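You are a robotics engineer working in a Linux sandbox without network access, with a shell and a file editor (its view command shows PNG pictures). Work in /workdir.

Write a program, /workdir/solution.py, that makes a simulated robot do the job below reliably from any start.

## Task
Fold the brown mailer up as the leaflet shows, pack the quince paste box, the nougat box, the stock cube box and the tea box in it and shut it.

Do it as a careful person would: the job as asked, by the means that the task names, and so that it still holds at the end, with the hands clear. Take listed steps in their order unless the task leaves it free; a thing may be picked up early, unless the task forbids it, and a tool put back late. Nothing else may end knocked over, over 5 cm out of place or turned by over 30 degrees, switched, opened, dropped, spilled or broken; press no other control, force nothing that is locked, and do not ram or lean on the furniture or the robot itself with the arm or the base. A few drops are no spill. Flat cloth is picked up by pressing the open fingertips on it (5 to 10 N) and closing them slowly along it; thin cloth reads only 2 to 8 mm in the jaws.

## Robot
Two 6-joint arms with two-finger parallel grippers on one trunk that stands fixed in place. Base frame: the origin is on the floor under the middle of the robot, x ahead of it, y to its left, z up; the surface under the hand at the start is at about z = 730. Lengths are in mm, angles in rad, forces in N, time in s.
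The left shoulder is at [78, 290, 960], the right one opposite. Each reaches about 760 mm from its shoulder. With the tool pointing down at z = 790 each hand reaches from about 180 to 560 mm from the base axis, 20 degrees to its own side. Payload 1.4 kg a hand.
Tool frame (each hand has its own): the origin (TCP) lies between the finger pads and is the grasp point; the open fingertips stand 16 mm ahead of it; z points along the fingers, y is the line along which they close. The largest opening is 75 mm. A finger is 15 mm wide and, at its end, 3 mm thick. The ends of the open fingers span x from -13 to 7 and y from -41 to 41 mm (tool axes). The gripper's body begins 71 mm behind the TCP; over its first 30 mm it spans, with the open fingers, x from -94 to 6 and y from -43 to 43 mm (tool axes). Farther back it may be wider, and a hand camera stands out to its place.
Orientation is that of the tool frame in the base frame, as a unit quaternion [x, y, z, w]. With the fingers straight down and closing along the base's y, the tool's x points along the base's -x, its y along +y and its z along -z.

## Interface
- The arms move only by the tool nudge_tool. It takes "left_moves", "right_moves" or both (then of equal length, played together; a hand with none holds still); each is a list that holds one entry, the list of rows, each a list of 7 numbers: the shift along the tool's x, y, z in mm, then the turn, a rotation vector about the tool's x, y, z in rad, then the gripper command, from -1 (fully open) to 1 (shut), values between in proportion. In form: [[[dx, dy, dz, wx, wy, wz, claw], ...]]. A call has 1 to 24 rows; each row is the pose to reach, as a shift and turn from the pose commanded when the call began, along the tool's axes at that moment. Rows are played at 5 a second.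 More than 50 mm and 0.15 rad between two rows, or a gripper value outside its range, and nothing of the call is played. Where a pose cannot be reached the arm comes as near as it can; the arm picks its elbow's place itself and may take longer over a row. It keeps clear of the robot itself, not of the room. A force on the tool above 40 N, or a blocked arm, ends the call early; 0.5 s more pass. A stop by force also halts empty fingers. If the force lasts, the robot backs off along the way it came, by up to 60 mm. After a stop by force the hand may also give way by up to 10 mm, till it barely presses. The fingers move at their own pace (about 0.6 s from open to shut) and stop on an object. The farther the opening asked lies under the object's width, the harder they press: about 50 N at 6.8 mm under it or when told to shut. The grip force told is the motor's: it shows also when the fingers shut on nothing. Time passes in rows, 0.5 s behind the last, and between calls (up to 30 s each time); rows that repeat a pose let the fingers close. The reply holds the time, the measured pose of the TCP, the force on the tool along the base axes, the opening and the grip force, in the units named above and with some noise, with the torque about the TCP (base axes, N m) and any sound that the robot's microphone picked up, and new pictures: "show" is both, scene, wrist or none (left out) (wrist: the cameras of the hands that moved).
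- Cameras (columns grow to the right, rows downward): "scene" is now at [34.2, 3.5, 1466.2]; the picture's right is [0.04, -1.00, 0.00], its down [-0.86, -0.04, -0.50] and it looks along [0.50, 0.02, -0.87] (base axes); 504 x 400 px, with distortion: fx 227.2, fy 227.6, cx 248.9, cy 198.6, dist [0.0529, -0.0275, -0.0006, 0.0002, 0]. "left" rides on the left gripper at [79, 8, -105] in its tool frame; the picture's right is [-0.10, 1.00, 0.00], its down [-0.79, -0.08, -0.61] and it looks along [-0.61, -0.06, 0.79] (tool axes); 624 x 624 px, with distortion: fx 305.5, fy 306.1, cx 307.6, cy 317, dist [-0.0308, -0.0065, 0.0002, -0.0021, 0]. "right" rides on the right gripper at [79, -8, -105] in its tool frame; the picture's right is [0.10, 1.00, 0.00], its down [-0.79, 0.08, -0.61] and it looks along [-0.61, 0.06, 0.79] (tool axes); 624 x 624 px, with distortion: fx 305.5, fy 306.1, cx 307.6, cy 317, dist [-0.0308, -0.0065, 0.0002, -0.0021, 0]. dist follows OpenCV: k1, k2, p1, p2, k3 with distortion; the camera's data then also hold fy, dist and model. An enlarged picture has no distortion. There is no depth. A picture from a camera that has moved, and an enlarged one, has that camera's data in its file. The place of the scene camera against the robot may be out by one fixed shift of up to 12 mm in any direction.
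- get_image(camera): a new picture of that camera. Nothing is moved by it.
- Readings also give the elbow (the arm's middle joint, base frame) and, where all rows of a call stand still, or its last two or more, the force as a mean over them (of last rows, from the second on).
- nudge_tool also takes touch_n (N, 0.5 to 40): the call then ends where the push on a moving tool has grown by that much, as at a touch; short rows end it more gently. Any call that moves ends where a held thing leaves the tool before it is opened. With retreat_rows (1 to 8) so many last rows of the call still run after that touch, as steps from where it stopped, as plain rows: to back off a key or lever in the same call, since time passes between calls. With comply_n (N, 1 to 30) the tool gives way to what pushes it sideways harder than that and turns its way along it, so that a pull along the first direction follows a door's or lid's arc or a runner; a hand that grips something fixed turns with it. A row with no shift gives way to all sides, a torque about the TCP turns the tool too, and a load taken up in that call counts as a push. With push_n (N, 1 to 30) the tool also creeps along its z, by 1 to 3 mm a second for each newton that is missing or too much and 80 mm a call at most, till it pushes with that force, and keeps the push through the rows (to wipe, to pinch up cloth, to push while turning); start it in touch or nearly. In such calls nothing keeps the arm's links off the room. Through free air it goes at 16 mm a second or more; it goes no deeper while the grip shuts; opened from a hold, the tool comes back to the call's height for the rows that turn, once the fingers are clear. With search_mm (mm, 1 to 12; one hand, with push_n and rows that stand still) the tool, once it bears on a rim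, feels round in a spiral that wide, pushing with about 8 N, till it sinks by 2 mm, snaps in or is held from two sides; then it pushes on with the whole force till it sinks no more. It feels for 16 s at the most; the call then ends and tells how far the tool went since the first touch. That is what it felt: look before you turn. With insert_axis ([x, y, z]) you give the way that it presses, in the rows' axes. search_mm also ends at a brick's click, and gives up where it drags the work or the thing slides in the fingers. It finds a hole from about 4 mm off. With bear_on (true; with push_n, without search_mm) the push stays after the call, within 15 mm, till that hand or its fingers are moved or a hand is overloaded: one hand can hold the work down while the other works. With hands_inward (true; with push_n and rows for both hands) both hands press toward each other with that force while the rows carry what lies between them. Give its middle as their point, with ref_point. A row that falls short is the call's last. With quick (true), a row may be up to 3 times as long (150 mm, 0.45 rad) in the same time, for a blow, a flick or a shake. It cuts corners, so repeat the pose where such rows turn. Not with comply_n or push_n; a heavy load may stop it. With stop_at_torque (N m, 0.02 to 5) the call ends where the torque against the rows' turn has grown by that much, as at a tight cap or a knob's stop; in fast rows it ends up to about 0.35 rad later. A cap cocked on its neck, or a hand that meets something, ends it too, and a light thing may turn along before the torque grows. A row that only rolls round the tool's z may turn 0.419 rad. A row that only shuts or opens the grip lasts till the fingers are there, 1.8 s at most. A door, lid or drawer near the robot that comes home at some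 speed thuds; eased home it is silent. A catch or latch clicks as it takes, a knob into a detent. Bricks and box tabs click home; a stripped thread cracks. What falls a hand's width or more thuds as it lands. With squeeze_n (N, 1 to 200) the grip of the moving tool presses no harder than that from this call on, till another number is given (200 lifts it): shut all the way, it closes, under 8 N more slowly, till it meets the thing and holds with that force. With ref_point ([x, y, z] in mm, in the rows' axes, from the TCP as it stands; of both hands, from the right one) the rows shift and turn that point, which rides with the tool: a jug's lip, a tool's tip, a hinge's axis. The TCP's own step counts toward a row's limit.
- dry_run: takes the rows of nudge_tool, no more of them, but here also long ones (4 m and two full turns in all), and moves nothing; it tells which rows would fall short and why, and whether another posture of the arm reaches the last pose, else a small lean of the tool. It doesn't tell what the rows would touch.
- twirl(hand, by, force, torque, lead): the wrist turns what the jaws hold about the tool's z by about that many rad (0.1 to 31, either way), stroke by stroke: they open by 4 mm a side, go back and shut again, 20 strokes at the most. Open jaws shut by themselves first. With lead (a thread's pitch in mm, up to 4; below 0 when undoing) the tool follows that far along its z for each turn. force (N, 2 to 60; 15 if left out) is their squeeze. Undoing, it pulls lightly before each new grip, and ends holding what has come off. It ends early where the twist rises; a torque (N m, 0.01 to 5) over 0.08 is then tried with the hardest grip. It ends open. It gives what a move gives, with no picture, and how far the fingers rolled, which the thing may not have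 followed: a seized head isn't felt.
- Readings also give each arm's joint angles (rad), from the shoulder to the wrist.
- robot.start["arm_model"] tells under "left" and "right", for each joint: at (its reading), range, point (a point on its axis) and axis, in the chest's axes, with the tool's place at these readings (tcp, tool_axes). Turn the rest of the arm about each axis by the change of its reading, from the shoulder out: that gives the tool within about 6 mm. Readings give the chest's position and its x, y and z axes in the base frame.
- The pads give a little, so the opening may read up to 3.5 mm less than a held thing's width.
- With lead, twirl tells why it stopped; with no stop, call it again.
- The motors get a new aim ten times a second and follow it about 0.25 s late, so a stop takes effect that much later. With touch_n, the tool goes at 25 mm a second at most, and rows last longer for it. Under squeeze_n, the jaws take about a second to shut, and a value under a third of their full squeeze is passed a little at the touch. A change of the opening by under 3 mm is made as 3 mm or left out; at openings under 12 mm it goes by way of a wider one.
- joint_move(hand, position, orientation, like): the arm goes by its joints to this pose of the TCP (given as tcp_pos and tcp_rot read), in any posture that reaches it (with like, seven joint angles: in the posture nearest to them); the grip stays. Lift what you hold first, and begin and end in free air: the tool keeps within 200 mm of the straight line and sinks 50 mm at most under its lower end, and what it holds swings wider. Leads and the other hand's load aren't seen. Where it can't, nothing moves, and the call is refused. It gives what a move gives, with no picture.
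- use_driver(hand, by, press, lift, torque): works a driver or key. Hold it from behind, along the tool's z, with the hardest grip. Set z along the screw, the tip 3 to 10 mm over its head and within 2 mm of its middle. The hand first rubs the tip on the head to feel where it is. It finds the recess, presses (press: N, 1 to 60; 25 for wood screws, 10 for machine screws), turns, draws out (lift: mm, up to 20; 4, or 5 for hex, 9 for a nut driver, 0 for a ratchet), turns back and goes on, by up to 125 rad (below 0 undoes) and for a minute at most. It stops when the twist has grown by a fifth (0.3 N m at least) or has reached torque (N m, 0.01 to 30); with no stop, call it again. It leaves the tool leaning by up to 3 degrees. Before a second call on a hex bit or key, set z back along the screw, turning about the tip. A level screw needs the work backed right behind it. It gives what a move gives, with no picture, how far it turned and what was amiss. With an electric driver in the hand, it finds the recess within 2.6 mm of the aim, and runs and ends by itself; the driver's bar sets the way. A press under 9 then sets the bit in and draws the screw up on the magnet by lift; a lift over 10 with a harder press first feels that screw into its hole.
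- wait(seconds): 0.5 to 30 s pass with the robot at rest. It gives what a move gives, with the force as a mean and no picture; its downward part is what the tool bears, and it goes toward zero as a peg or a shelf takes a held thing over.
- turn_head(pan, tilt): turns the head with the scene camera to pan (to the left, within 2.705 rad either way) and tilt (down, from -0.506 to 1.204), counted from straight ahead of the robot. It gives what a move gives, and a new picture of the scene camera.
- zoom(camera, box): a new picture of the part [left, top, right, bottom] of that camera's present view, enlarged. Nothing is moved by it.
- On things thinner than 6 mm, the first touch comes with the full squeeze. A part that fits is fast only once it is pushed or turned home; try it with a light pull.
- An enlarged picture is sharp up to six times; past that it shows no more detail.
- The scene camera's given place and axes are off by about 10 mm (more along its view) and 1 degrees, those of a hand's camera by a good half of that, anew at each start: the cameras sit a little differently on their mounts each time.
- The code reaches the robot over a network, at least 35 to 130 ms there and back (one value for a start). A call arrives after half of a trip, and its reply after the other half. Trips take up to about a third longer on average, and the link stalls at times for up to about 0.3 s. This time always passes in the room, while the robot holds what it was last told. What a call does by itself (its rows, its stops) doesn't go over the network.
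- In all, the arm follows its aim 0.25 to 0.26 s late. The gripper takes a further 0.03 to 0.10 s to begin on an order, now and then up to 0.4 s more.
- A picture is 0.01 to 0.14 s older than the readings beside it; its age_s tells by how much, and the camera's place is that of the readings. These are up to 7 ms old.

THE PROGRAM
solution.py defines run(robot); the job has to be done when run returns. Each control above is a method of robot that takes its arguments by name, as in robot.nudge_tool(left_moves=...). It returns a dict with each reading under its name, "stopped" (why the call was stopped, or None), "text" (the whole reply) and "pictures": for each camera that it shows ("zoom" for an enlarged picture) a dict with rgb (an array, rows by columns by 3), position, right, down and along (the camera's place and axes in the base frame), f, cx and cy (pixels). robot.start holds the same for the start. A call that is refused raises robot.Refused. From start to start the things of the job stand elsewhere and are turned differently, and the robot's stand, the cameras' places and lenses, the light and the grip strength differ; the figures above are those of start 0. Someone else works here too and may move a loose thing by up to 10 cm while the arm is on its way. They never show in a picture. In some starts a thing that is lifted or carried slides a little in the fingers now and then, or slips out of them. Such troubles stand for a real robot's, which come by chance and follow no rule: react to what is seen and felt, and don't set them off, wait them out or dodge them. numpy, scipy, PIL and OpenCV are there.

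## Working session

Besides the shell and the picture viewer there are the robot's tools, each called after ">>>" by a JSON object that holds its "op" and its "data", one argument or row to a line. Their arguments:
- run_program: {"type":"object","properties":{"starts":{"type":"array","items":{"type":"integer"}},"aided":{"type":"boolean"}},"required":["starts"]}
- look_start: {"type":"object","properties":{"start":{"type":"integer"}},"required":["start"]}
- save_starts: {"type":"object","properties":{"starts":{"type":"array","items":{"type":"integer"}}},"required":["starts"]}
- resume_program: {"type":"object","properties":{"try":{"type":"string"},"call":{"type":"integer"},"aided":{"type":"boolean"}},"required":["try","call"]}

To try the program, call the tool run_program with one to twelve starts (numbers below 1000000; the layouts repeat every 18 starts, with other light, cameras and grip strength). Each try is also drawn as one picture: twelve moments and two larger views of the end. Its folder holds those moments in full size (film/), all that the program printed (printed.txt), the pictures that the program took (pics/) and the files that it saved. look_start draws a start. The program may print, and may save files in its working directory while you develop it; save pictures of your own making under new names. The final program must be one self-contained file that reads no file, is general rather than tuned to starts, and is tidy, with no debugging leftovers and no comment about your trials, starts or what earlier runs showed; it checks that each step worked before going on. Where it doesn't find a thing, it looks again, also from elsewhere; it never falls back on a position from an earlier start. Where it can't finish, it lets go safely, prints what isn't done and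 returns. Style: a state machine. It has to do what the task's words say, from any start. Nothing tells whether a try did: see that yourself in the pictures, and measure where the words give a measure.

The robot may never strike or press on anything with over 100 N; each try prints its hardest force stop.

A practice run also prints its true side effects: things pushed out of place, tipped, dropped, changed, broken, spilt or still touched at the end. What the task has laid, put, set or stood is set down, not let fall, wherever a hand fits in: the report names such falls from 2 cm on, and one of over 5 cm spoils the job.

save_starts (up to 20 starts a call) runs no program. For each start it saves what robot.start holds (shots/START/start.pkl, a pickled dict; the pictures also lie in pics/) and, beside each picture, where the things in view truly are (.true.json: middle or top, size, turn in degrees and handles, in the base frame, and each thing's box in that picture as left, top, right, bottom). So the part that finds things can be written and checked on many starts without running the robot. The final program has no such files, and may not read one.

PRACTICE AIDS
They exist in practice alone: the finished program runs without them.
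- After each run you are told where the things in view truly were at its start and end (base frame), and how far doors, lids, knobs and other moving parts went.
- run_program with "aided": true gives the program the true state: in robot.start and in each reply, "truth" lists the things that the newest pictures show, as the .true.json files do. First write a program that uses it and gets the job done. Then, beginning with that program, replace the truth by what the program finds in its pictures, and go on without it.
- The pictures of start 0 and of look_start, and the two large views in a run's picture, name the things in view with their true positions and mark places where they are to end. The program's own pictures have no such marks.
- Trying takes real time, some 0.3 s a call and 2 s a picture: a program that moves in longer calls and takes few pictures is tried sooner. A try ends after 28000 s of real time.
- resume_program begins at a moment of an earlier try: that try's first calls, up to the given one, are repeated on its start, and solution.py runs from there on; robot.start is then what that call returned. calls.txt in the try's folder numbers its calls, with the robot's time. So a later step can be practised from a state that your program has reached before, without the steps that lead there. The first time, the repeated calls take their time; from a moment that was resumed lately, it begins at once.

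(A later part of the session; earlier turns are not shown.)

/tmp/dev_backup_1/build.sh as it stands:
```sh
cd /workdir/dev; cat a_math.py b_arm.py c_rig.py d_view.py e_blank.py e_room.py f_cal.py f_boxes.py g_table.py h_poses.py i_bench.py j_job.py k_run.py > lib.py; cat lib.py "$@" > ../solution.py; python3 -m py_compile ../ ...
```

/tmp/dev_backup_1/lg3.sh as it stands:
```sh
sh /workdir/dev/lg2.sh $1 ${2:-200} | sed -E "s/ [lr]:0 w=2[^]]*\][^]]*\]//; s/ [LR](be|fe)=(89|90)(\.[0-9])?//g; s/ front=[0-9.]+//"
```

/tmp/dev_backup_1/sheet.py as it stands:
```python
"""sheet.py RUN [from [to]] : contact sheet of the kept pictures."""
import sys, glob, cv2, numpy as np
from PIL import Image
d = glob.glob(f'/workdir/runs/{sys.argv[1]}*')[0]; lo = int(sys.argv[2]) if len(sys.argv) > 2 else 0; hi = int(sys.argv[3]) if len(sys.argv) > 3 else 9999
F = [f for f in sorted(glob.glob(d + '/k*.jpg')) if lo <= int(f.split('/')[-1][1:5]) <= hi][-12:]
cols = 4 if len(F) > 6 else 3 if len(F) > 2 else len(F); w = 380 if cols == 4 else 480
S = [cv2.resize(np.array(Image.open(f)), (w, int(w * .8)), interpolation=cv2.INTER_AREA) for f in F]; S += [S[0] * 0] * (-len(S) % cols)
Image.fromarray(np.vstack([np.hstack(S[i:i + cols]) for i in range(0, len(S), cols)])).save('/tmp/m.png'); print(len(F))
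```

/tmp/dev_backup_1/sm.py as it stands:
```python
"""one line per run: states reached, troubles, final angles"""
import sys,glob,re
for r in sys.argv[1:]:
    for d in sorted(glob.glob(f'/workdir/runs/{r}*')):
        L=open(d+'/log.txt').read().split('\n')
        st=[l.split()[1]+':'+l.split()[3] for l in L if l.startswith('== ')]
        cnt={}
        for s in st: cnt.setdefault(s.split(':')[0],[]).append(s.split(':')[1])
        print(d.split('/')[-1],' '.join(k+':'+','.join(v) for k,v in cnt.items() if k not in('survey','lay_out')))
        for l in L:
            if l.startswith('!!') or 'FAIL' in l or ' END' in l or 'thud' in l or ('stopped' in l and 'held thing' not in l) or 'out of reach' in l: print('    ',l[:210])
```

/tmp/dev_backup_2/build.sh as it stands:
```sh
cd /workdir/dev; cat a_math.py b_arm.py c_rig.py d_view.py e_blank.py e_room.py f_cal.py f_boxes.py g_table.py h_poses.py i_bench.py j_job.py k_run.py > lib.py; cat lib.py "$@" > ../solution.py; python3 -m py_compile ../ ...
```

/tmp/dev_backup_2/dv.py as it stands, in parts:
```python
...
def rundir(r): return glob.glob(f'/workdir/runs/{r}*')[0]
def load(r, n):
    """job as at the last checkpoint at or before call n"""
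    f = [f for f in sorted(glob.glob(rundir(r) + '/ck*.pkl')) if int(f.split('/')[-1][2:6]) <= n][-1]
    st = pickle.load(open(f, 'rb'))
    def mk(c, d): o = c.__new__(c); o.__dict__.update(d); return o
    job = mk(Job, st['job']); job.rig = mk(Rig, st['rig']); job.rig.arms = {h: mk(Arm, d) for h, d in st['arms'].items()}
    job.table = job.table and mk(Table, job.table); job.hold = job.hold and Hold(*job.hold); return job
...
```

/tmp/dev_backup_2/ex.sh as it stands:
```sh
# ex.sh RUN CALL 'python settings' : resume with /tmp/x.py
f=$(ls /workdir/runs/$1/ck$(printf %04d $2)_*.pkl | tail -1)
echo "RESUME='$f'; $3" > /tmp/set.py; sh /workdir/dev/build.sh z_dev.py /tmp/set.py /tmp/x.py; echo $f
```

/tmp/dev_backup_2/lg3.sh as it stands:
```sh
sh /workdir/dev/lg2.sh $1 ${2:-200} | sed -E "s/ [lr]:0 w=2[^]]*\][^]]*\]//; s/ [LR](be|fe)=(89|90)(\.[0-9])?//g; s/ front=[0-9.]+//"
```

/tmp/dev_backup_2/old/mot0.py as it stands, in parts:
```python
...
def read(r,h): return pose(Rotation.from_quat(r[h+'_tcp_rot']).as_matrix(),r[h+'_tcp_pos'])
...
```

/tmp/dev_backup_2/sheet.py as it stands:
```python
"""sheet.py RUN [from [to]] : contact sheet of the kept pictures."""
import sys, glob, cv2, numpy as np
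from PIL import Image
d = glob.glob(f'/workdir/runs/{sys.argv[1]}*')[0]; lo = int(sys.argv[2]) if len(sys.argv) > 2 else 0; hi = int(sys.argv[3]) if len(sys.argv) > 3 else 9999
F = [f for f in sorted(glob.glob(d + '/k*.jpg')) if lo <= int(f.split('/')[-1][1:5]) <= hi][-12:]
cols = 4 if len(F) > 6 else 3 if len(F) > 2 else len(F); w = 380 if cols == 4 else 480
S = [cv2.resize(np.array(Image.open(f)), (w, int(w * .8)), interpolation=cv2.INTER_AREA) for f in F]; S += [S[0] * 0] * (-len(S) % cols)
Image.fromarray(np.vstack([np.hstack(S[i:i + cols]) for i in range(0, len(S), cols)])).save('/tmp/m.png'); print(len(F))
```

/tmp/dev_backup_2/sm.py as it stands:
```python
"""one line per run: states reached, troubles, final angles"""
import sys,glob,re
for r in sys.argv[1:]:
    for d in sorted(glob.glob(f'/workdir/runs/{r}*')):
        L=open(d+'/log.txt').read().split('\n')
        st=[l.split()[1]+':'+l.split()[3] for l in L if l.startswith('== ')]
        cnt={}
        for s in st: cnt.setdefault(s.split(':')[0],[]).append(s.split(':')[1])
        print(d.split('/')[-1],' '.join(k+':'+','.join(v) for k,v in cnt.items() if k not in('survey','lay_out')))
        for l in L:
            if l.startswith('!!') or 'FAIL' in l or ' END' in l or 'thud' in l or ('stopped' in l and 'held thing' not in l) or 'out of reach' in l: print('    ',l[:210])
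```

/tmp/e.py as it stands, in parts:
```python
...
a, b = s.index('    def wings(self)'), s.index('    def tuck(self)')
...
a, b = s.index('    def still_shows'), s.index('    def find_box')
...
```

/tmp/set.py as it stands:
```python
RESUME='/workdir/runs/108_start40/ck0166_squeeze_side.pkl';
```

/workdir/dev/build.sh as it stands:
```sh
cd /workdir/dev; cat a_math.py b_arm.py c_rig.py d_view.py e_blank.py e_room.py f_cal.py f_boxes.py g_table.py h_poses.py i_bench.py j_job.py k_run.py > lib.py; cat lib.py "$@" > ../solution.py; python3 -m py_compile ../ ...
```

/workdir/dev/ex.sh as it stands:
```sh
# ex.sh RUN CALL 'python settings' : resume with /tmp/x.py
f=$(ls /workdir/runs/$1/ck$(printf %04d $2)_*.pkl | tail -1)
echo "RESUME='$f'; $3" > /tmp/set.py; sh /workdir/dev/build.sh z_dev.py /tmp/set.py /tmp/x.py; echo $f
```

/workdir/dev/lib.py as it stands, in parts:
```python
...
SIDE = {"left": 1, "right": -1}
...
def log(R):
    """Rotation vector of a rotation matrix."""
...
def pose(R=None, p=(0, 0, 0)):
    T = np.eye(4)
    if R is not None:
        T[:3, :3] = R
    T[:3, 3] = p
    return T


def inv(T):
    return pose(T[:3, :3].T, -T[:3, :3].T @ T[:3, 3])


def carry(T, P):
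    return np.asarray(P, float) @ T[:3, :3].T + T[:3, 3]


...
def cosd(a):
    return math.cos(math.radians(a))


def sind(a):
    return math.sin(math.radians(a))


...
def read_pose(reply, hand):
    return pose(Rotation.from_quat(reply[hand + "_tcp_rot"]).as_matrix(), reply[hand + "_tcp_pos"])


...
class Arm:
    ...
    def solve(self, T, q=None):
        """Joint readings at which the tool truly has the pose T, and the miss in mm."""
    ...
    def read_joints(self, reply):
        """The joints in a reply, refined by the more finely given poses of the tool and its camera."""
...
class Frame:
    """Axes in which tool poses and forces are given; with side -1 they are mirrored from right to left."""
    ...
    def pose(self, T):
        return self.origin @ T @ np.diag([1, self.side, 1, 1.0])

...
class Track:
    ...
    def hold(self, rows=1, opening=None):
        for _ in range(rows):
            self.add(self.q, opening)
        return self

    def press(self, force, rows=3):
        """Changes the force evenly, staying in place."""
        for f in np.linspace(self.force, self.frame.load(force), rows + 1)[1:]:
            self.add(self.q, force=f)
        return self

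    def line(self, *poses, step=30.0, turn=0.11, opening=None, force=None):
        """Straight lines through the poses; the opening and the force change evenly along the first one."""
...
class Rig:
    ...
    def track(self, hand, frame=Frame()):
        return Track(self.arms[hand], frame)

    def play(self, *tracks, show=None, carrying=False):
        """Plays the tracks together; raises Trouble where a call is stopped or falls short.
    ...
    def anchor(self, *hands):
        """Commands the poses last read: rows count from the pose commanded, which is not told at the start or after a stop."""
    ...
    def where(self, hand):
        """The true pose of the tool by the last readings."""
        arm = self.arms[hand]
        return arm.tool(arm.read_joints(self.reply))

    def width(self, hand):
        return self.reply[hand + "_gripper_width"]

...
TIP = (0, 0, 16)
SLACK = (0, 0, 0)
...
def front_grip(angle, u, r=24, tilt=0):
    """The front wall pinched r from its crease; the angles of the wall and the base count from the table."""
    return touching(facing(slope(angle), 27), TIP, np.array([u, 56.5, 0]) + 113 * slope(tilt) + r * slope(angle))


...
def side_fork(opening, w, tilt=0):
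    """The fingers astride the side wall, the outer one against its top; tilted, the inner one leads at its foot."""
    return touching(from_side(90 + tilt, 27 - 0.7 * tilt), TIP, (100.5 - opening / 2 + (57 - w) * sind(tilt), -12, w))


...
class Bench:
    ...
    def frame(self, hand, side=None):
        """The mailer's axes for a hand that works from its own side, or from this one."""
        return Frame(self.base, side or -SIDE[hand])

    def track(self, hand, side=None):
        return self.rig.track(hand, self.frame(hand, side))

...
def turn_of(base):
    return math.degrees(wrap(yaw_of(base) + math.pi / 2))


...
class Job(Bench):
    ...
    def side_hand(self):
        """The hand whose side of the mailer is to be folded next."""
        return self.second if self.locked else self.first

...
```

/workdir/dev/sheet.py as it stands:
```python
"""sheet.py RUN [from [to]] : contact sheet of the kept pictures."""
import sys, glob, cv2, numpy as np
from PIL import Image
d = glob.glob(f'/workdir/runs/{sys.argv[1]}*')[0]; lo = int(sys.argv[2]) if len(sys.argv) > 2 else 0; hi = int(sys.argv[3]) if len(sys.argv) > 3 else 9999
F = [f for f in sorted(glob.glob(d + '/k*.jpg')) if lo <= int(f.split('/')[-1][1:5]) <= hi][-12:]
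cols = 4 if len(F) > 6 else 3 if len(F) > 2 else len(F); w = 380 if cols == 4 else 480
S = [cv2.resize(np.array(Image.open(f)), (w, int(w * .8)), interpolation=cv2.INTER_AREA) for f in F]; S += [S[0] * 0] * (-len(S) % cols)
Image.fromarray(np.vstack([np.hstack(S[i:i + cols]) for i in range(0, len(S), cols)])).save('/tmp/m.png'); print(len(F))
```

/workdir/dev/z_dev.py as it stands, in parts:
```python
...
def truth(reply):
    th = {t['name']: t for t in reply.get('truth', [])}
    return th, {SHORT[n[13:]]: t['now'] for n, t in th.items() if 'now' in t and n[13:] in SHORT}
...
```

>>> {"op": "resume_program", "data": {
  "try": "108_start40",
  "call": 178,
  "aided": true
}}

```text
start 40: the program ran to its end; ended at 345 s after 4 calls; force stops 0; side effects: ob box front is still touched; ob box left side is still touched; ob box left inner is still touched; picture: runs/116_start40/film.png
truly, at the start (base frame, mm): brown mailer middle [420.0, -18.0, 731.0], turned 135.0 degrees; quince paste box middle [510.0, 369.0, 739.0], turned 177.0 degrees; brown mailer inside top [417.0, -21.0, 733.0], turned 135.0 degrees; nougat box middle [420.0, -336.0, 739.0], turned 80.0 degrees; stock cube box middle [382.0, 404.0, 739.0], turned 110.0 degrees; tea box middle [584.0, -266.0, 739.0], turned -46.0 degrees; brown mailer lid middle [300.0, -137.0, 731.0], turned to -0.0 degrees (shut 90.0, open 0.0); brown mailer right front ear middle [394.0, 126.0, 731.0], turned to -0.0 degrees (shut 90.0, open 0.0); brown mailer tuck flap middle [244.0, -193.0, 731.0], turned to -0.0 degrees (shut 90.0, open 0.0); brown mailer back wall middle [359.0, -78.0, 731.0], turned to -0.0 degrees (shut 90.0, open 0.0); brown mailer left lid wing middle [376.0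, -214.0, 731.0], turned to 0.0 degrees (shut 90.0, open 0.0); brown mailer right inner wall middle [285.0, 117.0, 731.0], turned to 0.0 degrees (shut 90.0, open 0.0); brown mailer right wall top middle [307.0, 94.0, 731.0], turned to 0.0 degrees (shut 90.0, open 0.0); brown mailer right lid wing middle [223.0, -61.0, 731.0], turned to 0.0 degrees (shut 90.0, open 0.0); brown mailer right outer wall middle [330.0, 72.0, 731.0], turned to -0.0 degrees (shut 90.0, open 0.0); brown mailer left back ear middle [445.0, -162.0, 731.0], turned to 0.0 degrees (shut 90.0, open 0.0)
truly, at the end (base frame, mm): brown mailer middle [426.0, -7.0, 732.0], turned -91.0 degrees; brown mailer inside top [430.0, -7.0, 733.0], turned -91.0 degrees; nougat box middle [344.0, -436.0, 739.0], turned -1.0 degrees; stock cube box middle [345.0, 435.0, 739.0], turned 0.0 degrees; brown mailer left front ear middle [394.0, 89.0, 761.0], turned to 90.0 degrees (shut 90.0, open 0.0); brown mailer left outer wall middle [428.0, 91.0, 760.0], turned to 90.4 degrees (shut 90.0, open 0.0); brown mailer left inner wall middle [428.0, 85.0, 762.0], turned to 104.3 degrees (shut 90.0, open 0.0); brown mailer left wall top middle [428.0, 88.0, 789.0], turned to 76.0 degrees (shut 90.0, open 0.0); brown mailer left back ear middle [463.0, 87.0, 761.0], turned to 90.0 degrees (shut 90.0, open 0.0); brown mailer right front ear middle [365.0, -125.0, 759.0], turned to 0.0 degrees (shut 90.0, open 0.0); brown mailer front wall middle [367.0, -5.0, 760.0], turned to 85.5 degrees (shut 90.0, open 0.0); brown mailer right outer wall middle [423.0, -134.0, 732.0], turned to 0.6 degrees (shut 90.0, open 0.0); brown mailer right wall top middle [422.0, -165.0, 732.0], turned to -0.3 degrees (shut 90.0, open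 0.0); brown mailer back wall middle [486.0, -8.0, 760.0], turned to 83.2 degrees (shut 90.0, open 0.0); brown mailer left lid wing middle [499.0, 100.0, 844.0], turned to -1.2 degrees (shut 90.0, open 0.0); brown mailer right inner wall middle [422.0, -197.0, 732.0], turned to -0.4 degrees (shut 90.0, open 0.0)
truly, parts that move: brown mailer lid turns from 90 (shut) to 0 (open) degrees: -0 at the start, -0 to -0 on the way, -0 at the end; brown mailer right front ear turns from 90 (shut) to 0 (open) degrees: -0 at the start, -0 to -0 on the way, 0 at the end; brown mailer tuck flap turns from 90 (shut) to 0 (open) degrees: -0 at the start, -0 to -0 on the way, -0 at the end; brown mailer back wall turns from 90 (shut) to 0 (open) degrees: -0 at the start, -0 to 83.7 on the way, 83.2 at the end; brown mailer left lid wing turns from 90 (shut) to 0 (open) degrees: 0 at the start, -1.2 to 0 on the way, -1.2 at the end; brown mailer right inner wall turns from 90 (shut) to 0 (open) degrees: 0 at the start, -0.4 to 0 on the way, -0.4 at the end; brown mailer right wall top turns from 90 (shut) to 0 (open) degrees: 0 at the start, -0.3 to 0 on the way, -0.3 at the end; brown mailer right lid wing turns from 90 (shut) to 0 (open) degrees: 0 at the start, 0 to 0 on the way, 0 at the end
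```

```bash
cd /workdir/dev; cat ../runs/116_start40/log.txt | cut -c1-200; python3 sheet.py 116_start40
```

```text
[167] head [426.0, -7.0, 732.0] -91.0 0 back=83.2 front=85.5 Lbe=90.0 Lfe=90.0 Linner=104.3 Louter=90.4 Ltop=76.0
[168] left [426.0, -7.0, 732.0] -91.0 0 back=83.2 front=85.5 Lbe=90.0 Lfe=90.0 Linner=104.3 Louter=90.4 Ltop=76.0
[169] right [426.0, -7.0, 732.0] -91.0 0 back=83.2 front=85.5 Lbe=90.0 Lfe=90.0 Linner=104.3 Louter=90.4 Ltop=76.0
[170] END [426.0, -7.0, 732.0] -91.0 0 back=83.2 front=85.5 Lbe=90.0 Lfe=90.0 Linner=104.3 Louter=90.4 Ltop=76.0
time 0
4
```

View /tmp/m.png

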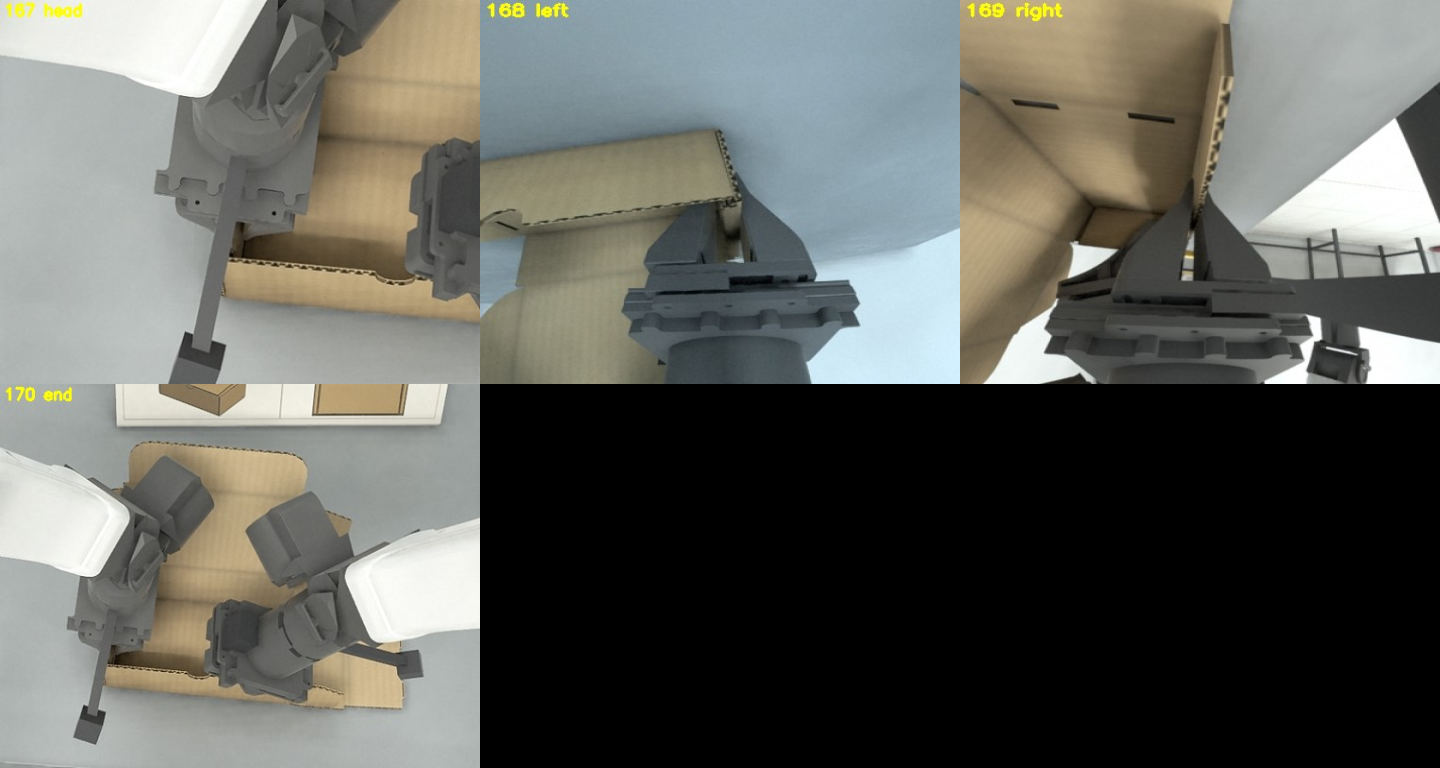

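```bash
cd /workdir/dev; ls ../runs | awk -F_ '{print $1}' | sort -u | tr '\n' ' '; cat > clicks.py <<'EOF'
import sys, glob, re
for d in sorted(sum([glob.glob(f'/workdir/runs/{r}*') for r in sys.argv[1:]], [])):
    try: L = open(d + '/log.txt').read().split('\n')
    except OSError: continue
    st, out = '', ''
    for l in L:
        if l.startswith('== '):
            st = l.split()[1]
            if st == 'squeeze_side': out += '\n   '
            if st == 'lock_side': out += ' ||'
        elif st in ('squeeze_side', 'lock_side'):
            m = re.search(r'squeeze_side.* [lr]:([1-9]\d*) w=([\d.]+)\S* lag=\[([^]]*)\]', l)
            if 'heard' in l: out += ' ' + '*' * l.count('click')
            elif m and st == 'squeeze_side': out += (' S(%s)' % ','.join(m.group(3).split()) if int(m.group(1)) > 10 else ' ') + m.group(2)
    if out: print(d.split('/')[-1], out.replace('\n   ', '\n    '))
EOF
python3 clicks.py 100 101 102 103 108 | cut -c1-170
```

```text
002 003 004 005 006 007 008 009 010 011 012 013 014 015 016 017 018 019 020 021 022 023 024 025 026 027 028 029 030 031 032 033 034 035 036 037 038 039 040 041 042 043 044 045 046 047 048 049 050 051 052 053 054 055 056 057 058 059 060 061 062 063 064 065 066 067 068 069 070 071 072 073 074 075 076 077 078 079 080 081 082 083 084 085 086 087 088 089 090 091 092 093 094 095 096 097 098 099 100 101 102 103 104 105 106 107 108 109 110 111 112 113 114 115 116 100_start1 
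     25.2 22.8 20.7 17.0 13.9 ** S(0,-3,-5)13.9 29.9 ||
     24.8 22.8 21.1 18.4 14.3 S(7,-3,0)13.9 19.0 15.6 12.6 ** 10.9 29.9 ||
100_start2 
     24.2 22.6 18.0 15.8 11.8 ** S(-1,-7,-15)11.8 29.4 ||
     24.5 23.2 20.1 16.7 13.0 ** S(-1,-4,-9)13.0 30.1 ||
100_start4 
     24.7 21.8 19.0 16.1 12.0 ** S(3,-4,-15)12.2 29.9 ||
     24.2 24.2 21.3 17.2 13.8 ** S(7,-10,-7)13.0 29.9 ||
100_start5 
     24.0 21.6 18.4 16.5 12.2 S(1,-8,-16)12.3 19.2 16.2 11.8 10.6 S(0,-4,-9)11.4 30.2 ||
103_start12 
     24.1 22.3 19.1 15.8 12.6 S(-2,-7,-12)12.2 19.1 16.2 13.3 11.2 S(-2,-3,-3)11.2 29.9 || **
     24.1 23.4 20.9 16.9 13.7 ** S(-3,-7,-14)11.9 29.9 ||
103_start13 
     25.0 21.8 18.7 16.0 12.0 ** S(2,-6,-16)11.9 29.9 ||
     23.6 22.4 19.8 17.2 14.3 ** S(2,-4,-4)13.4 30.4 ||
103_start3 
     24.0 23.1 20.4 16.8 12.6 ** S(-3,-8,-15)13.2 30.0 ||
     24.3 23.4 20.7 17.4 13.8 ** S(-2,-4,-8)12.9 29.7 ||
103_start6 
     23.9 22.6 19.9 16.9 11.6 ** S(-1,-8,-16)11.8 29.6 ||
     23.6 23.0 21.1 16.7 13.5 ** S(-1,-4,-14)12.0 29.8 ||
103_start7 
     25.3 23.0 20.7 17.1 13.6 ** S(2,-7,-11)12.9 29.9 ||
     24.5 22.8 21.2 18.6 15.3 ** S(-1,-4,-7)12.8 29.8 ||
108_start39 
     24.3 23.0 20.2 17.0 11.5 ** S(-1,-8,-14)11.8 29.8 ||
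     24.6 22.1 19.5 15.7 13.4 ** S(2,-5,-11)13.1 29.8 ||
108_start40 
     24.2 22.6 17.6 15.5 13.4 S(0,-6,-9)12.8 18.8 15.8 13.2 8.9 S(5,1,-2)9.1 30.1 ||
108_start42 
     25.0 23.0 21.0 17.5 15.0 ** S(0,-10,-12)12.8 29.8 ||
     23.5 22.5 20.2 17.5 14.2 ** S(-1,-6,-10)13.2 30.2 ||
108_start44 
     24.1 21.4 19.2 14.8 12.2 S(0,-9,-13)12.2 19.1 16.1 13.3 10.9 S(2,-4,-6)10.7 29.7 || **
     24.4 21.9 18.1 16.5 11.5 ** S(-2,-2,-13)11.4 30.3 ||
108_start46 
     25.5 22.0 19.0 16.5 12.2 ** S(1,-8,-13)12.0 30.0 ||
     24.2 23.0 20.5 17.8 14.2 ** S(3,-6,-6)13.0 30.0 ||
```

```bash
cd /workdir/dev; cat > /tmp/x.py <<'EOF'
def foot(job, tag):
    rig = job.rig; hand = job.side_hand(); s = -SIDE[hand]
    r = rig.robot.zoom(camera='scene', box=[150, 100, 350, 260]); th, a = truth(r)
    o, t, i = [a.get(hand + n, np.nan) for n in (' outer', ' top', ' inner')]
    u = 98.2 + 57.2 * cosd(o) + 6.8 * cosd(o + t) + 57.7 * cosd(o + t + i); w = 57.2 * sind(o) + 6.8 * sind(o + t) + 57.7 * sind(o + t + i)
    tip = carry(inv(job.frame(hand).origin) @ rig.where(hand), TIP)
    print(f'{tag:10s} o={o} t={t} i={i} back={a.get("back")} ears={a.get(hand+" back ear")},{a.get(hand+" front ear")} foot u={u:.2f} w={w:.2f} tip={tip} w={rig.width(hand)}/{rig.reply[hand + "_finger_force"]} clicks={rig.clicks}')
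def work(job, state):
    self = job; rig = job.rig; hand = job.side_hand(); rig.reply = rig.robot.start
    rig.anchor(hand); arm = rig.arms[hand]
    arm.q, arm.aim = arm.read_joints(rig.reply), read_pose(rig.reply, hand); arm.sent, arm.force, arm.opening = arm.q, np.zeros(6), 13
    foot(job, 'start')
    for out in OUTS:
        rig.play(self.track(hand).hold(2, 19).line(side_fork(19, 27, 7), step=8).hold(1)); foot(job, 'open')
        for opening in (16, 13):
            rig.play(self.track(hand).hold(2, opening).line(side_fork(opening, 24, 7), step=8).hold(1)); foot(job, f'sq{opening}')
        rig.play(self.track(hand).press((out, 0, 0), 2)); foot(job, f'out{out}')
        for down in (7, 12, 17, 22):
            rig.play(self.track(hand).press((out, 0.15 * down, -down), 2)); foot(job, f'down{down}')
        rig.play(self.track(hand).press(SLACK)); foot(job, 'slack')
        if rig.clicks >= 2: break
EOF
sh ex.sh 108_start40 166 "OUTS=(9,4,13)"
```

```text
/workdir/runs/108_start40/ck0166_squeeze_side.pkl
```

>>> {"op": "resume_program", "data": {
  "try": "108_start40",
  "call": 178,
  "aided": true
}}

```text
start 40: the program ran to its end; ended at 378 s after 57 calls; force stops 0; side effects: ob box front is still touched; ob box left side is still touched; ob box left inner is still touched; picture: runs/117_start40/film.png
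truly, at the start (base frame, mm): brown mailer middle [420.0, -18.0, 731.0], turned 135.0 degrees; quince paste box middle [510.0, 369.0, 739.0], turned 177.0 degrees; brown mailer inside top [417.0, -21.0, 733.0], turned 135.0 degrees; nougat box middle [420.0, -336.0, 739.0], turned 80.0 degrees; stock cube box middle [382.0, 404.0, 739.0], turned 110.0 degrees; tea box middle [584.0, -266.0, 739.0], turned -46.0 degrees; brown mailer lid middle [300.0, -137.0, 731.0], turned to -0.0 degrees (shut 90.0, open 0.0); brown mailer right front ear middle [394.0, 126.0, 731.0], turned to -0.0 degrees (shut 90.0, open 0.0); brown mailer tuck flap middle [244.0, -193.0, 731.0], turned to -0.0 degrees (shut 90.0, open 0.0); brown mailer back wall middle [359.0, -78.0, 731.0], turned to -0.0 degrees (shut 90.0, open 0.0); brown mailer left lid wing middle [376.0, -214.0, 731.0], turned to 0.0 degrees (shut 90.0, open 0.0); brown mailer right inner wall middle [285.0, 117.0, 731.0], turned to 0.0 degrees (shut 90.0, open 0.0); brown mailer right wall top middle [307.0, 94.0, 731.0], turned to 0.0 degrees (shut 90.0, open 0.0); brown mailer right lid wing middle [223.0, -61.0, 731.0], turned to 0.0 degrees (shut 90.0, open 0.0); brown mailer right outer wall middle [330.0, 72.0, 731.0], turned to -0.0 degrees (shut 90.0, open 0.0); brown mailer left back ear middle [445.0, -162.0, 731.0], turned to 0.0 degrees (shut 90.0, open 0.0)
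truly, at the end (base frame, mm): brown mailer middle [423.0, 0.0, 734.0], turned -90.0 degrees; brown mailer inside top [427.0, 0.0, 735.0], turned -90.0 degrees; nougat box middle [344.0, -436.0, 739.0], turned -1.0 degrees; stock cube box middle [345.0, 435.0, 739.0], turned 0.0 degrees; brown mailer left front ear middle [389.0, 95.0, 762.0], turned to 90.0 degrees (shut 90.0, open 0.0); brown mailer left outer wall middle [422.0, 98.0, 763.0], turned to 90.4 degrees (shut 90.0, open 0.0); brown mailer left inner wall middle [422.0, 92.0, 765.0], turned to 100.5 degrees (shut 90.0, open 0.0); brown mailer left wall top middle [422.0, 94.0, 792.0], turned to 79.8 degrees (shut 90.0, open 0.0); brown mailer left back ear middle [455.0, 95.0, 764.0], turned to 90.0 degrees (shut 90.0, open 0.0); brown mailer right front ear middle [364.0, -120.0, 758.0], turned to 0.0 degrees (shut 90.0, open 0.0); brown mailer front wall middle [364.0, 0.0, 760.0], turned to 87.1 degrees (shut 90.0, open 0.0); brown mailer right outer wall middle [423.0, -127.0, 733.0], turned to 0.9 degrees (shut 90.0, open 0.0); brown mailer right wall top middle [423.0, -159.0, 733.0], turned to -0.3 degrees (shut 90.0, open 0.0); brown mailer back wall middle [480.0, 0.0, 764.0], turned to 87.1 degrees (shut 90.0, open 0.0); brown mailer left lid wing middle [483.0, 107.0, 849.0], turned to -1.1 degrees (shut 90.0, open 0.0); brown mailer right back ear middle [501.0, -109.0, 761.0], turned to -56.5 degrees (shut 90.0, open 0.0)
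truly, parts that move: brown mailer lid turns from 90 (shut) to 0 (open) degrees: -0 at the start, -0 to -0 on the way, -0 at the end; brown mailer right front ear turns from 90 (shut) to 0 (open) degrees: -0 at the start, -0 to -0 on the way, 0 at the end; brown mailer tuck flap turns from 90 (shut) to 0 (open) degrees: -0 at the start, -0 to -0 on the way, -0 at the end; brown mailer back wall turns from 90 (shut) to 0 (open) degrees: -0 at the start, -0 to 87.1 on the way, 87.1 at the end; brown mailer left lid wing turns from 90 (shut) to 0 (open) degrees: 0 at the start, -1.2 to 0 on the way, -1.1 at the end; brown mailer right inner wall turns from 90 (shut) to 0 (open) degrees: 0 at the start, -0.4 to 0 on the way, -0.4 at the end; brown mailer right wall top turns from 90 (shut) to 0 (open) degrees: 0 at the start, -0.3 to 0 on the way, -0.3 at the end; brown mailer right lid wing turns from 90 (shut) to 0 (open) degrees: 0 at the start, 0 to 0 on the way, 0 at the end
 u=91.93 w=0.80 tip=[108.2 -13.3   5.6] w=13.4/3.7 clicks=0
down22     o=89.7 t=79.7 i=100.6 back=83.3 ears=89.5,89.5 foot u=91.82 w=0.75 tip=[108.7 -13.5   5.1] w=13.4/3.8 clicks=0
slack      o=90.4 t=77.8 i=102.5 back=83.4 ears=90.0,90.0 foot u=91.85 w=0.89 tip=[ 99.5 -16.3  12.1] w=13.2/2.0 clicks=0
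open       o=89.7 t=77.0 i=102.1 back=83.0 ears=89.8,89.5 foot u=90.67 w=1.08 tip=[ 97.1 -15.4  22.8] w=19.1/0.1 clicks=0
sq16       o=89.8 t=76.8 i=102.3 back=83.1 ears=89.9,89.5 foot u=90.68 w=1.09 tip=[100.4 -14.8  21.7] w=16.2/0.7 clicks=0
sq13       o=90.4 t=76.4 i=103.9 back=83.2 ears=90.1,90.0 foot u=91.89 w=1.06 tip=[100.8 -14.7  21.5] w=12.4/9.4 clicks=0
out4       o=90.4 t=76.2 i=104.0 back=83.2 ears=90.0,90.0 foot u=91.79 w=1.08 tip=[103.8 -13.9  21.7] w=12.4/9.0 clicks=0
down7      o=90.4 t=76.5 i=103.8 back=83.2 ears=90.0,90.0 foot u=91.88 w=1.04 tip=[103.9 -13.7  20.8] w=12.2/8.5 clicks=0
down12     o=90.4 t=77.0 i=103.2 back=83.2 ears=90.0,90.0 foot u=91.77 w=0.99 tip=[104.2 -13.2  18.4] w=12.1/7.3 clicks=0
down17     o=90.4 t=78.1 i=102.2 back=83.3 ears=90.0,90.0 foot u=91.84 w=0.86 tip=[104.7 -12.8   9.6] w=12.1/8.0 clicks=0
down22     o=90.4 t=78.7 i=101.6 back=83.3 ears=90.1,90.0 foot u=91.83 w=0.79 tip=[105.2 -12.6   4.7] w=11.9/6.9 clicks=0
slack      o=90.4 t=78.6 i=101.7 back=83.3 ears=90.0,90.0 foot u=91.83 w=0.80 tip=[ 99.  -14.4   8.8] w=11.6/5.2 clicks=0
open       o=89.6 t=77.2 i=101.9 back=83.1 ears=89.6,89.5 foot u=90.67 w=1.07 tip=[ 97.3 -15.7  23.7] w=18.6/0.4 clicks=0
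sq16       o=89.6 t=76.9 i=102.2 back=83.0 ears=89.7,89.5 foot u=90.68 w=1.10 tip=[100.3 -15.1  22.5] w=15.7/0.4 clicks=0
sq13       o=90.4 t=76.8 i=103.5 back=83.2 ears=90.0,90.0 foot u=91.87 w=1.01 tip=[101.2 -14.8  22.2] w=13.2/2.0 clicks=0
out13      o=89.7 t=77.5 i=102.9 back=83.2 ears=89.5,89.5 foot u=91.97 w=1.01 tip=[113.5 -15.8  22.7] w=14.3/8.4 clicks=0
down7      o=89.7 t=77.9 i=102.4 back=83.2 ears=89.5,89.5 foot u=91.86 w=0.96 tip=[113.3 -16.3  22.2] w=14.2/7.4 clicks=0
down12     o=89.7 t=79.0 i=101.3 back=83.2 ears=89.5,89.5 foot u=91.83 w=0.83 tip=[114.  -16.   17.9] w=14.2/7.8 clicks=0
down17     o=90.3 t=79.9 i=100.5 back=83.5 ears=89.9,89.8 foot u=91.90 w=0.66 tip=[114.8 -14.9   8.1] w=14.2/7.2 clicks=2
down22     o=90.4 t=79.9 i=100.4 back=86.5 ears=90.0,90.0 foot u=91.80 w=0.65 tip=[115.7 -16.3   4.7] w=13.9/6.6 clicks=2
slack      o=90.4 t=79.8 i=100.5 back=87.1 ears=90.0,90.0 foot u=91.80 w=0.66 tip=[103.9 -17.1  10.1] w=13.4/4.0 clicks=2
```

```bash
cd /workdir/dev; python3 sm.py 108_start50 | cut -c1-250 | head -12; sh lg3.sh 108_start50 200 | sed -n '/== lift/,/== recover/p' | grep -v "agree" | cut -c1-190 | head -24; python3 sheet.py 108_start50 95 135
```

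```text
108_start50 calibrate:6,17 clear:28,43,58,74,89 place:97,106 lift:107,129,145,165,191,217,243,269 walls:116,132,148 recover:121,137,157,183,209,235,261
     !! walls Trouble('the right hand cannot reach [368.  24. 833.]') walls:1682,roll:1671,line:333
     [121] FAIL [403.0, -80.0, 788.0] 13.0 94 back=94 front=-2 Router=1
     !! walls Trouble('the right hand cannot reach [348.  83. 851.]') walls:1682,roll:1671,line:333
     [137] FAIL [382.0, 0.0, 788.0] 14.0 96 back=96 front=-5
        <152> left hand out of reach, approached as far as the arm can: row 9 (row 9: the arm would meet the robot's body; short by 10.0 mm and 0.0 rad)
     !! walls Trouble('the right hand cannot reach [332. 134. 868.]') walls:1682,roll:1671,line:333
     [157] FAIL [362.0, 80.0, 788.0] 17.0 95 back=95 front=-3 Louter=-8 Ltop=-4
        <168> left hand out of reach, approached as far as the arm can: row 1 (row 1: the arm would meet the robot's body; short by 6.0 mm and 0.0 rad)
        <171> left hand out of reach, approached as far as the arm can: row 1 (row 1: the arm would meet the robot's body; short by 22.0 mm and 0.017 rad)
        <174> left hand out of reach, approached as far as the arm can: row 1 (row 1: the arm would meet the robot's body; short by 37.0 mm and 0.017 rad)
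        <177> left hand out of reach, approached as far as the arm can: row 1 (row 1: the arm would meet the robot's body; short by 25.0 mm and 0.0 rad)
== lift call 107 t=184 cpu=13
[108]   approach l:18 w=0 lag=[-1  0 -1] F=[ 1 -1 -1]
[109]   locate [ 412.9 -140. ] turn 103.1 d=0.1 share=1.00  | true 
[110]   lift l:12 w=0 lag=[-7  2 -8] F=[-1  1 14]
[111]   approach l:0 w=0 lag=[-7  2 -8] F=[ 0  0 14] r:9 w=50 lag=[-2  2  1] F=[-3  0  0]
[112]   locate [ 413. -140.] turn 103.1 d=0.1 share=1.00  | true 
[115]   lift l:0 w=0 lag=[-7  4 -8] F=[ 1  3 14] r:61 w=50 lag=[-1 -3 -2] F=[ 0 -1  0]
[116]   locate [ 412.3 -138.9] turn 102.8 d=1.3 share=0.93 base=25 | true [414, -136, 755] 12 24 back=24 Louter=2
== walls call 116 t=209 cpu=13
[117]   walls l:0 w=0 lag=[-7  4 -8] F=[ 1  2 14] r:23 w=2.2 lag=[-1  1 -1] F=[ 0 -1  1]
[118]   walls l:10 w=0 lag=[-3  3 -4] F=[-1  1  6] r:16 w=2.2 lag=[-3  6  1] F=[-4 -3  9]
[119]   walls l:9 w=0 lag=[-4  3 -2] F=[ 0 -1 -2]
[120]   park l:16 w=74.9 lag=[1 1 1] F=[1 1 0]
!! walls Trouble('the right hand cannot reach [368.  24. 833.]') walls:1682,roll:1671,line:333
[121] FAIL [403, -80, 788] 13 94 back=94 front=-2 Router=1
== recover call 121 t=225 cpu=14
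== lift call 129 t=234 cpu=15
[130]   approach l:16 w=0 lag=[ 0 -1  1] F=[1 1 2]
[131]   locate [392.  -59.8] turn 104.2 d=0.2 share=0.99 base=50 back=-1 | true [391, -42, 775] 13 50 back=49
[132]   lift l:12 w=0 lag=[-4  2 -7] F=[ 0  2 14]
== walls call 132 t=243 cpu=16
[133]   walls l:0 w=0 lag=[-5  2 -7] F=[ 1  1 14] r:22 w=2.2 lag=[-2  1  0] F=[-1 -1  1]
[134]   walls l:10 w=0 lag=[ 0  2 -4] F=[0 0 5] r:16 w=2.2 lag=[-3  9 -2] F=[-3 -1  8]
[135]   walls l:9 w=0 lag=[-2  0 -1] F=[ 1 -1 -2]
10
```

View /tmp/m.png

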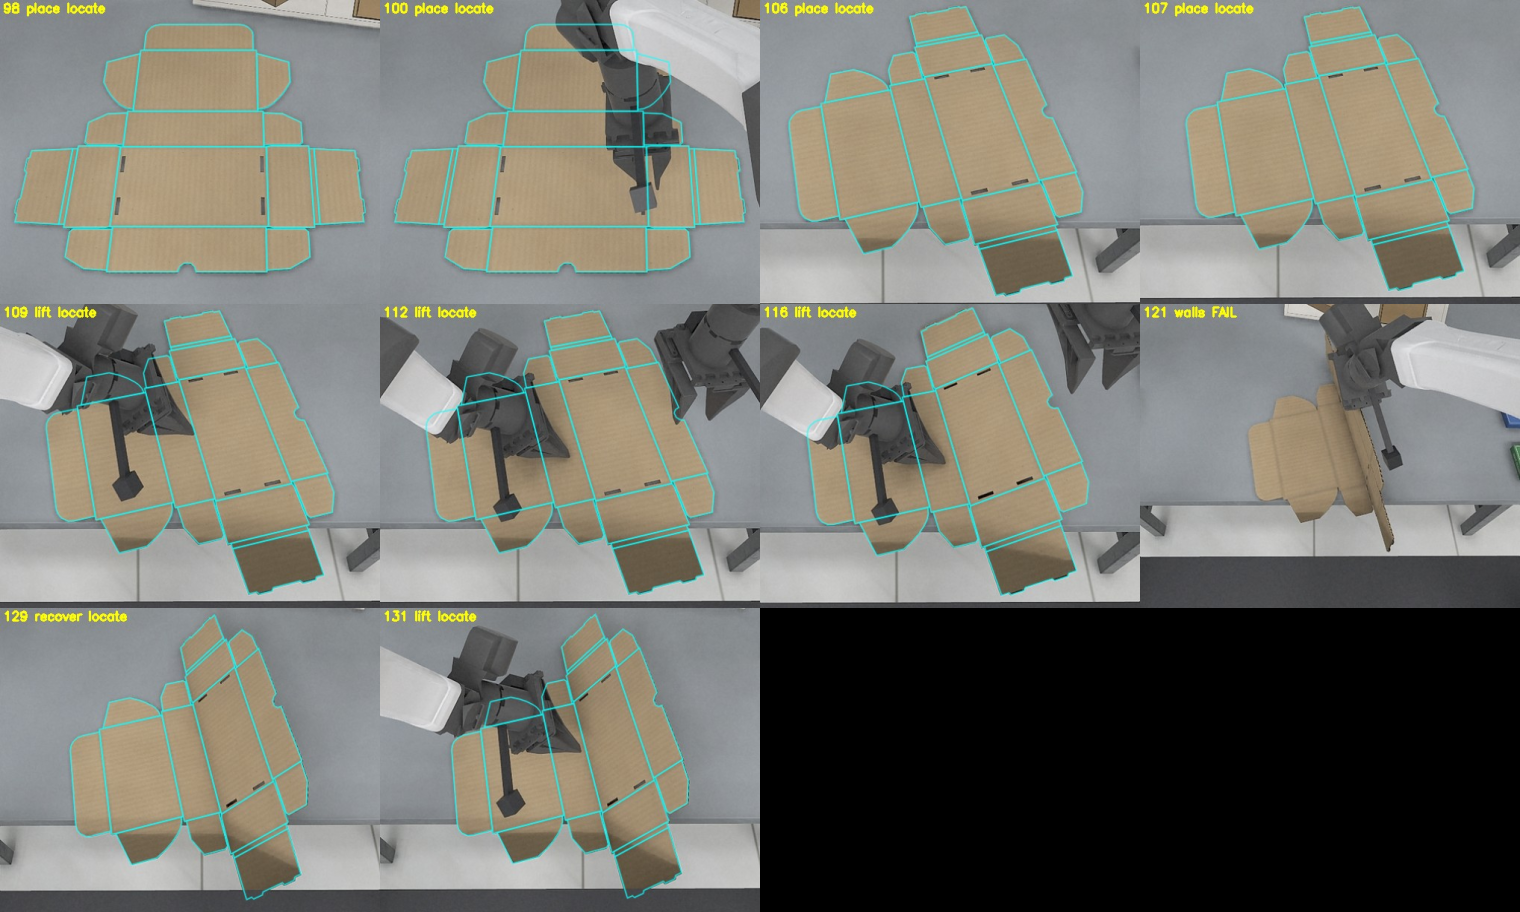

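```bash
cd /workdir/dev; sh build.sh; cat > t.py <<'EOF'
from dv import *
for run in ('108_start50', '108_start39', '108_start40', '108_start42', '108_start44', '108_start46', '103_start7', '103_start8', '103_start9', '103_start3', '103_start6', '103_start13'):
    f = sorted(glob.glob(rundir(run) + '/ck*_walls.pkl'))[0]; job = load(run, int(f.split('/')[-1][2:6]))
    arm = job.rig.arms[job.first]; out = []
    for base in (job.base, job.site):
        q = None; row = []
        for tilt in (20, 50, 92, 115, 128, 138):
            q, miss = arm.solve(Frame(base, job.side).pose(front_grip(tilt, 0, 24, tilt)), q)
            m = np.minimum(q - arm.low, arm.high - q); row.append(f'{m.min():.2f}j{m.argmin()}' + ('!' if miss > 1 else ''))
        out.append(' '.join(row))
    print(run, job.first, job.base[:2, 3].round(), round(turn_of(job.base)), job.site[:2, 3], '|', out[0], '|', out[1], q, arm.offset)
EOF
python3 t.py
```

```text
108_start50 right [ 412. -139.] 103 [ 410. -155.] | 0.30j4 0.85j4 0.97j3 0.60j3 0.28j3 0.03j3! | 0.30j4 0.82j4 1.01j3 0.69j3 0.42j3 0.13j3 [1.06 1.14 0.87 1.41 2.48 0.66] [ 0.   -0.    0.01 -0.   -0.02  0.  ]
108_start39 left [394. 162.] -104 [390. 155.] | 0.25j4 0.76j4 1.02j2 0.77j3 0.51j3 0.24j3 | 0.25j4 0.76j4 1.02j2 0.76j3 0.50j3 0.22j3 [1.12 1.03 1.08 1.31 2.43 0.83] [ 0.   -0.02  0.03  0.03  0.02  0.  ]
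108_start40 left [408. 144.] -108 [410. 155.] | 0.26j4 0.75j4 0.97j3 0.71j3 0.48j3 0.23j3 | 0.26j4 0.76j4 0.96j3 0.69j3 0.44j3 0.17j3 [1.03 1.09 0.98 1.36 2.46 0.73] [ 0.   -0.01  0.   -0.08  0.02  0.  ]
108_start42 right [ 390. -143.] 103 [ 395. -155.] | 0.28j4 0.81j2 1.04j3 0.68j3 0.38j3 0.07j3 | 0.28j4 0.80j4 1.04j2 0.74j3 0.47j3 0.20j3 [1.09 1.05 1.05 1.34 2.47 0.8 ] [ 0.   -0.01  0.01 -0.   -0.01  0.  ]
108_start44 left [404. 164.] -105 [410. 155.] | 0.29j4 0.79j4 1.06j3 0.76j3 0.50j3 0.23j3 | 0.28j4 0.80j4 1.04j3 0.72j3 0.45j3 0.16j3 [1.07 1.12 0.9  1.37 2.46 0.7 ] [ 0.   -0.    0.02  0.01 -0.01  0.  ]
108_start46 left [408. 140.] -103 [410. 155.] | 0.29j4 0.83j4 1.02j3 0.67j3 0.37j3 0.04j3 | 0.29j4 0.80j4 1.04j3 0.74j3 0.49j3 0.21j3 [1.07 1.08 0.97 1.32 2.48 0.76] [ 0.   -0.01  0.03  0.   -0.02  0.  ]
103_start7 right [ 395. -156.] 105 [ 390. -155.] | 0.26j4 0.78j4 1.07j2 0.76j3 0.49j3 0.21j3 | 0.26j4 0.78j4 1.05j2 0.75j3 0.47j3 0.19j3 [1.11 1.07 1.   1.35 2.45 0.79] [ 0.   -0.01  0.02  0.03  0.    0.  ]
103_start8 left [405. 140.] -108 [410. 155.] | 0.29j4 0.79j4 1.04j3 0.76j3 0.52j3 0.25j3 | 0.29j4 0.79j4 1.04j3 0.75j3 0.49j3 0.22j3 [1.07 1.08 0.97 1.31 2.47 0.66] [ 0.   -0.    0.02  0.01 -0.01  0.  ]
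103_start9 left [394. 139.] -106 [400. 155.] | 0.27j4 0.80j4 1.03j3 0.71j3 0.43j3 0.14j3 | 0.28j4 0.79j4 1.04j3 0.74j3 0.48j3 0.21j3 [1.08 1.08 0.99 1.33 2.48 0.76] [ 0.   -0.02  0.02 -0.01 -0.01  0.  ]
103_start3 left [388. 162.] -104 [385. 155.] | 0.26j4 0.77j4 1.00j2 0.77j3 0.50j3 0.24j3 | 0.26j4 0.77j4 1.00j2 0.77j3 0.50j3 0.24j3 [1.13 1.02 1.12 1.3  2.44 0.85] [ 0.   -0.02  0.02  0.03  0.02  0.  ]
103_start6 right [ 396. -158.] 105 [ 390. -155.] | 0.29j4 0.79j4 1.04j3 0.74j3 0.48j3 0.22j3 | 0.29j4 0.79j4 1.03j2 0.74j3 0.47j3 0.21j3 [1.11 1.03 1.09 1.33 2.47 0.8 ] [ 0.   -0.01  0.02 -0.01 -0.01  0.  ]
103_start13 left [414. 140.] -103 [410. 155.] | 0.26j4 0.80j4 0.99j3 0.65j3 0.36j3 0.01j3! | 0.26j4 0.77j4 1.02j3 0.74j3 0.48j3 0.21j3 [1.05 1.09 0.97 1.33 2.47 0.75] [ 0.   -0.02  0.02 -0.02  0.01  0.  ]
```

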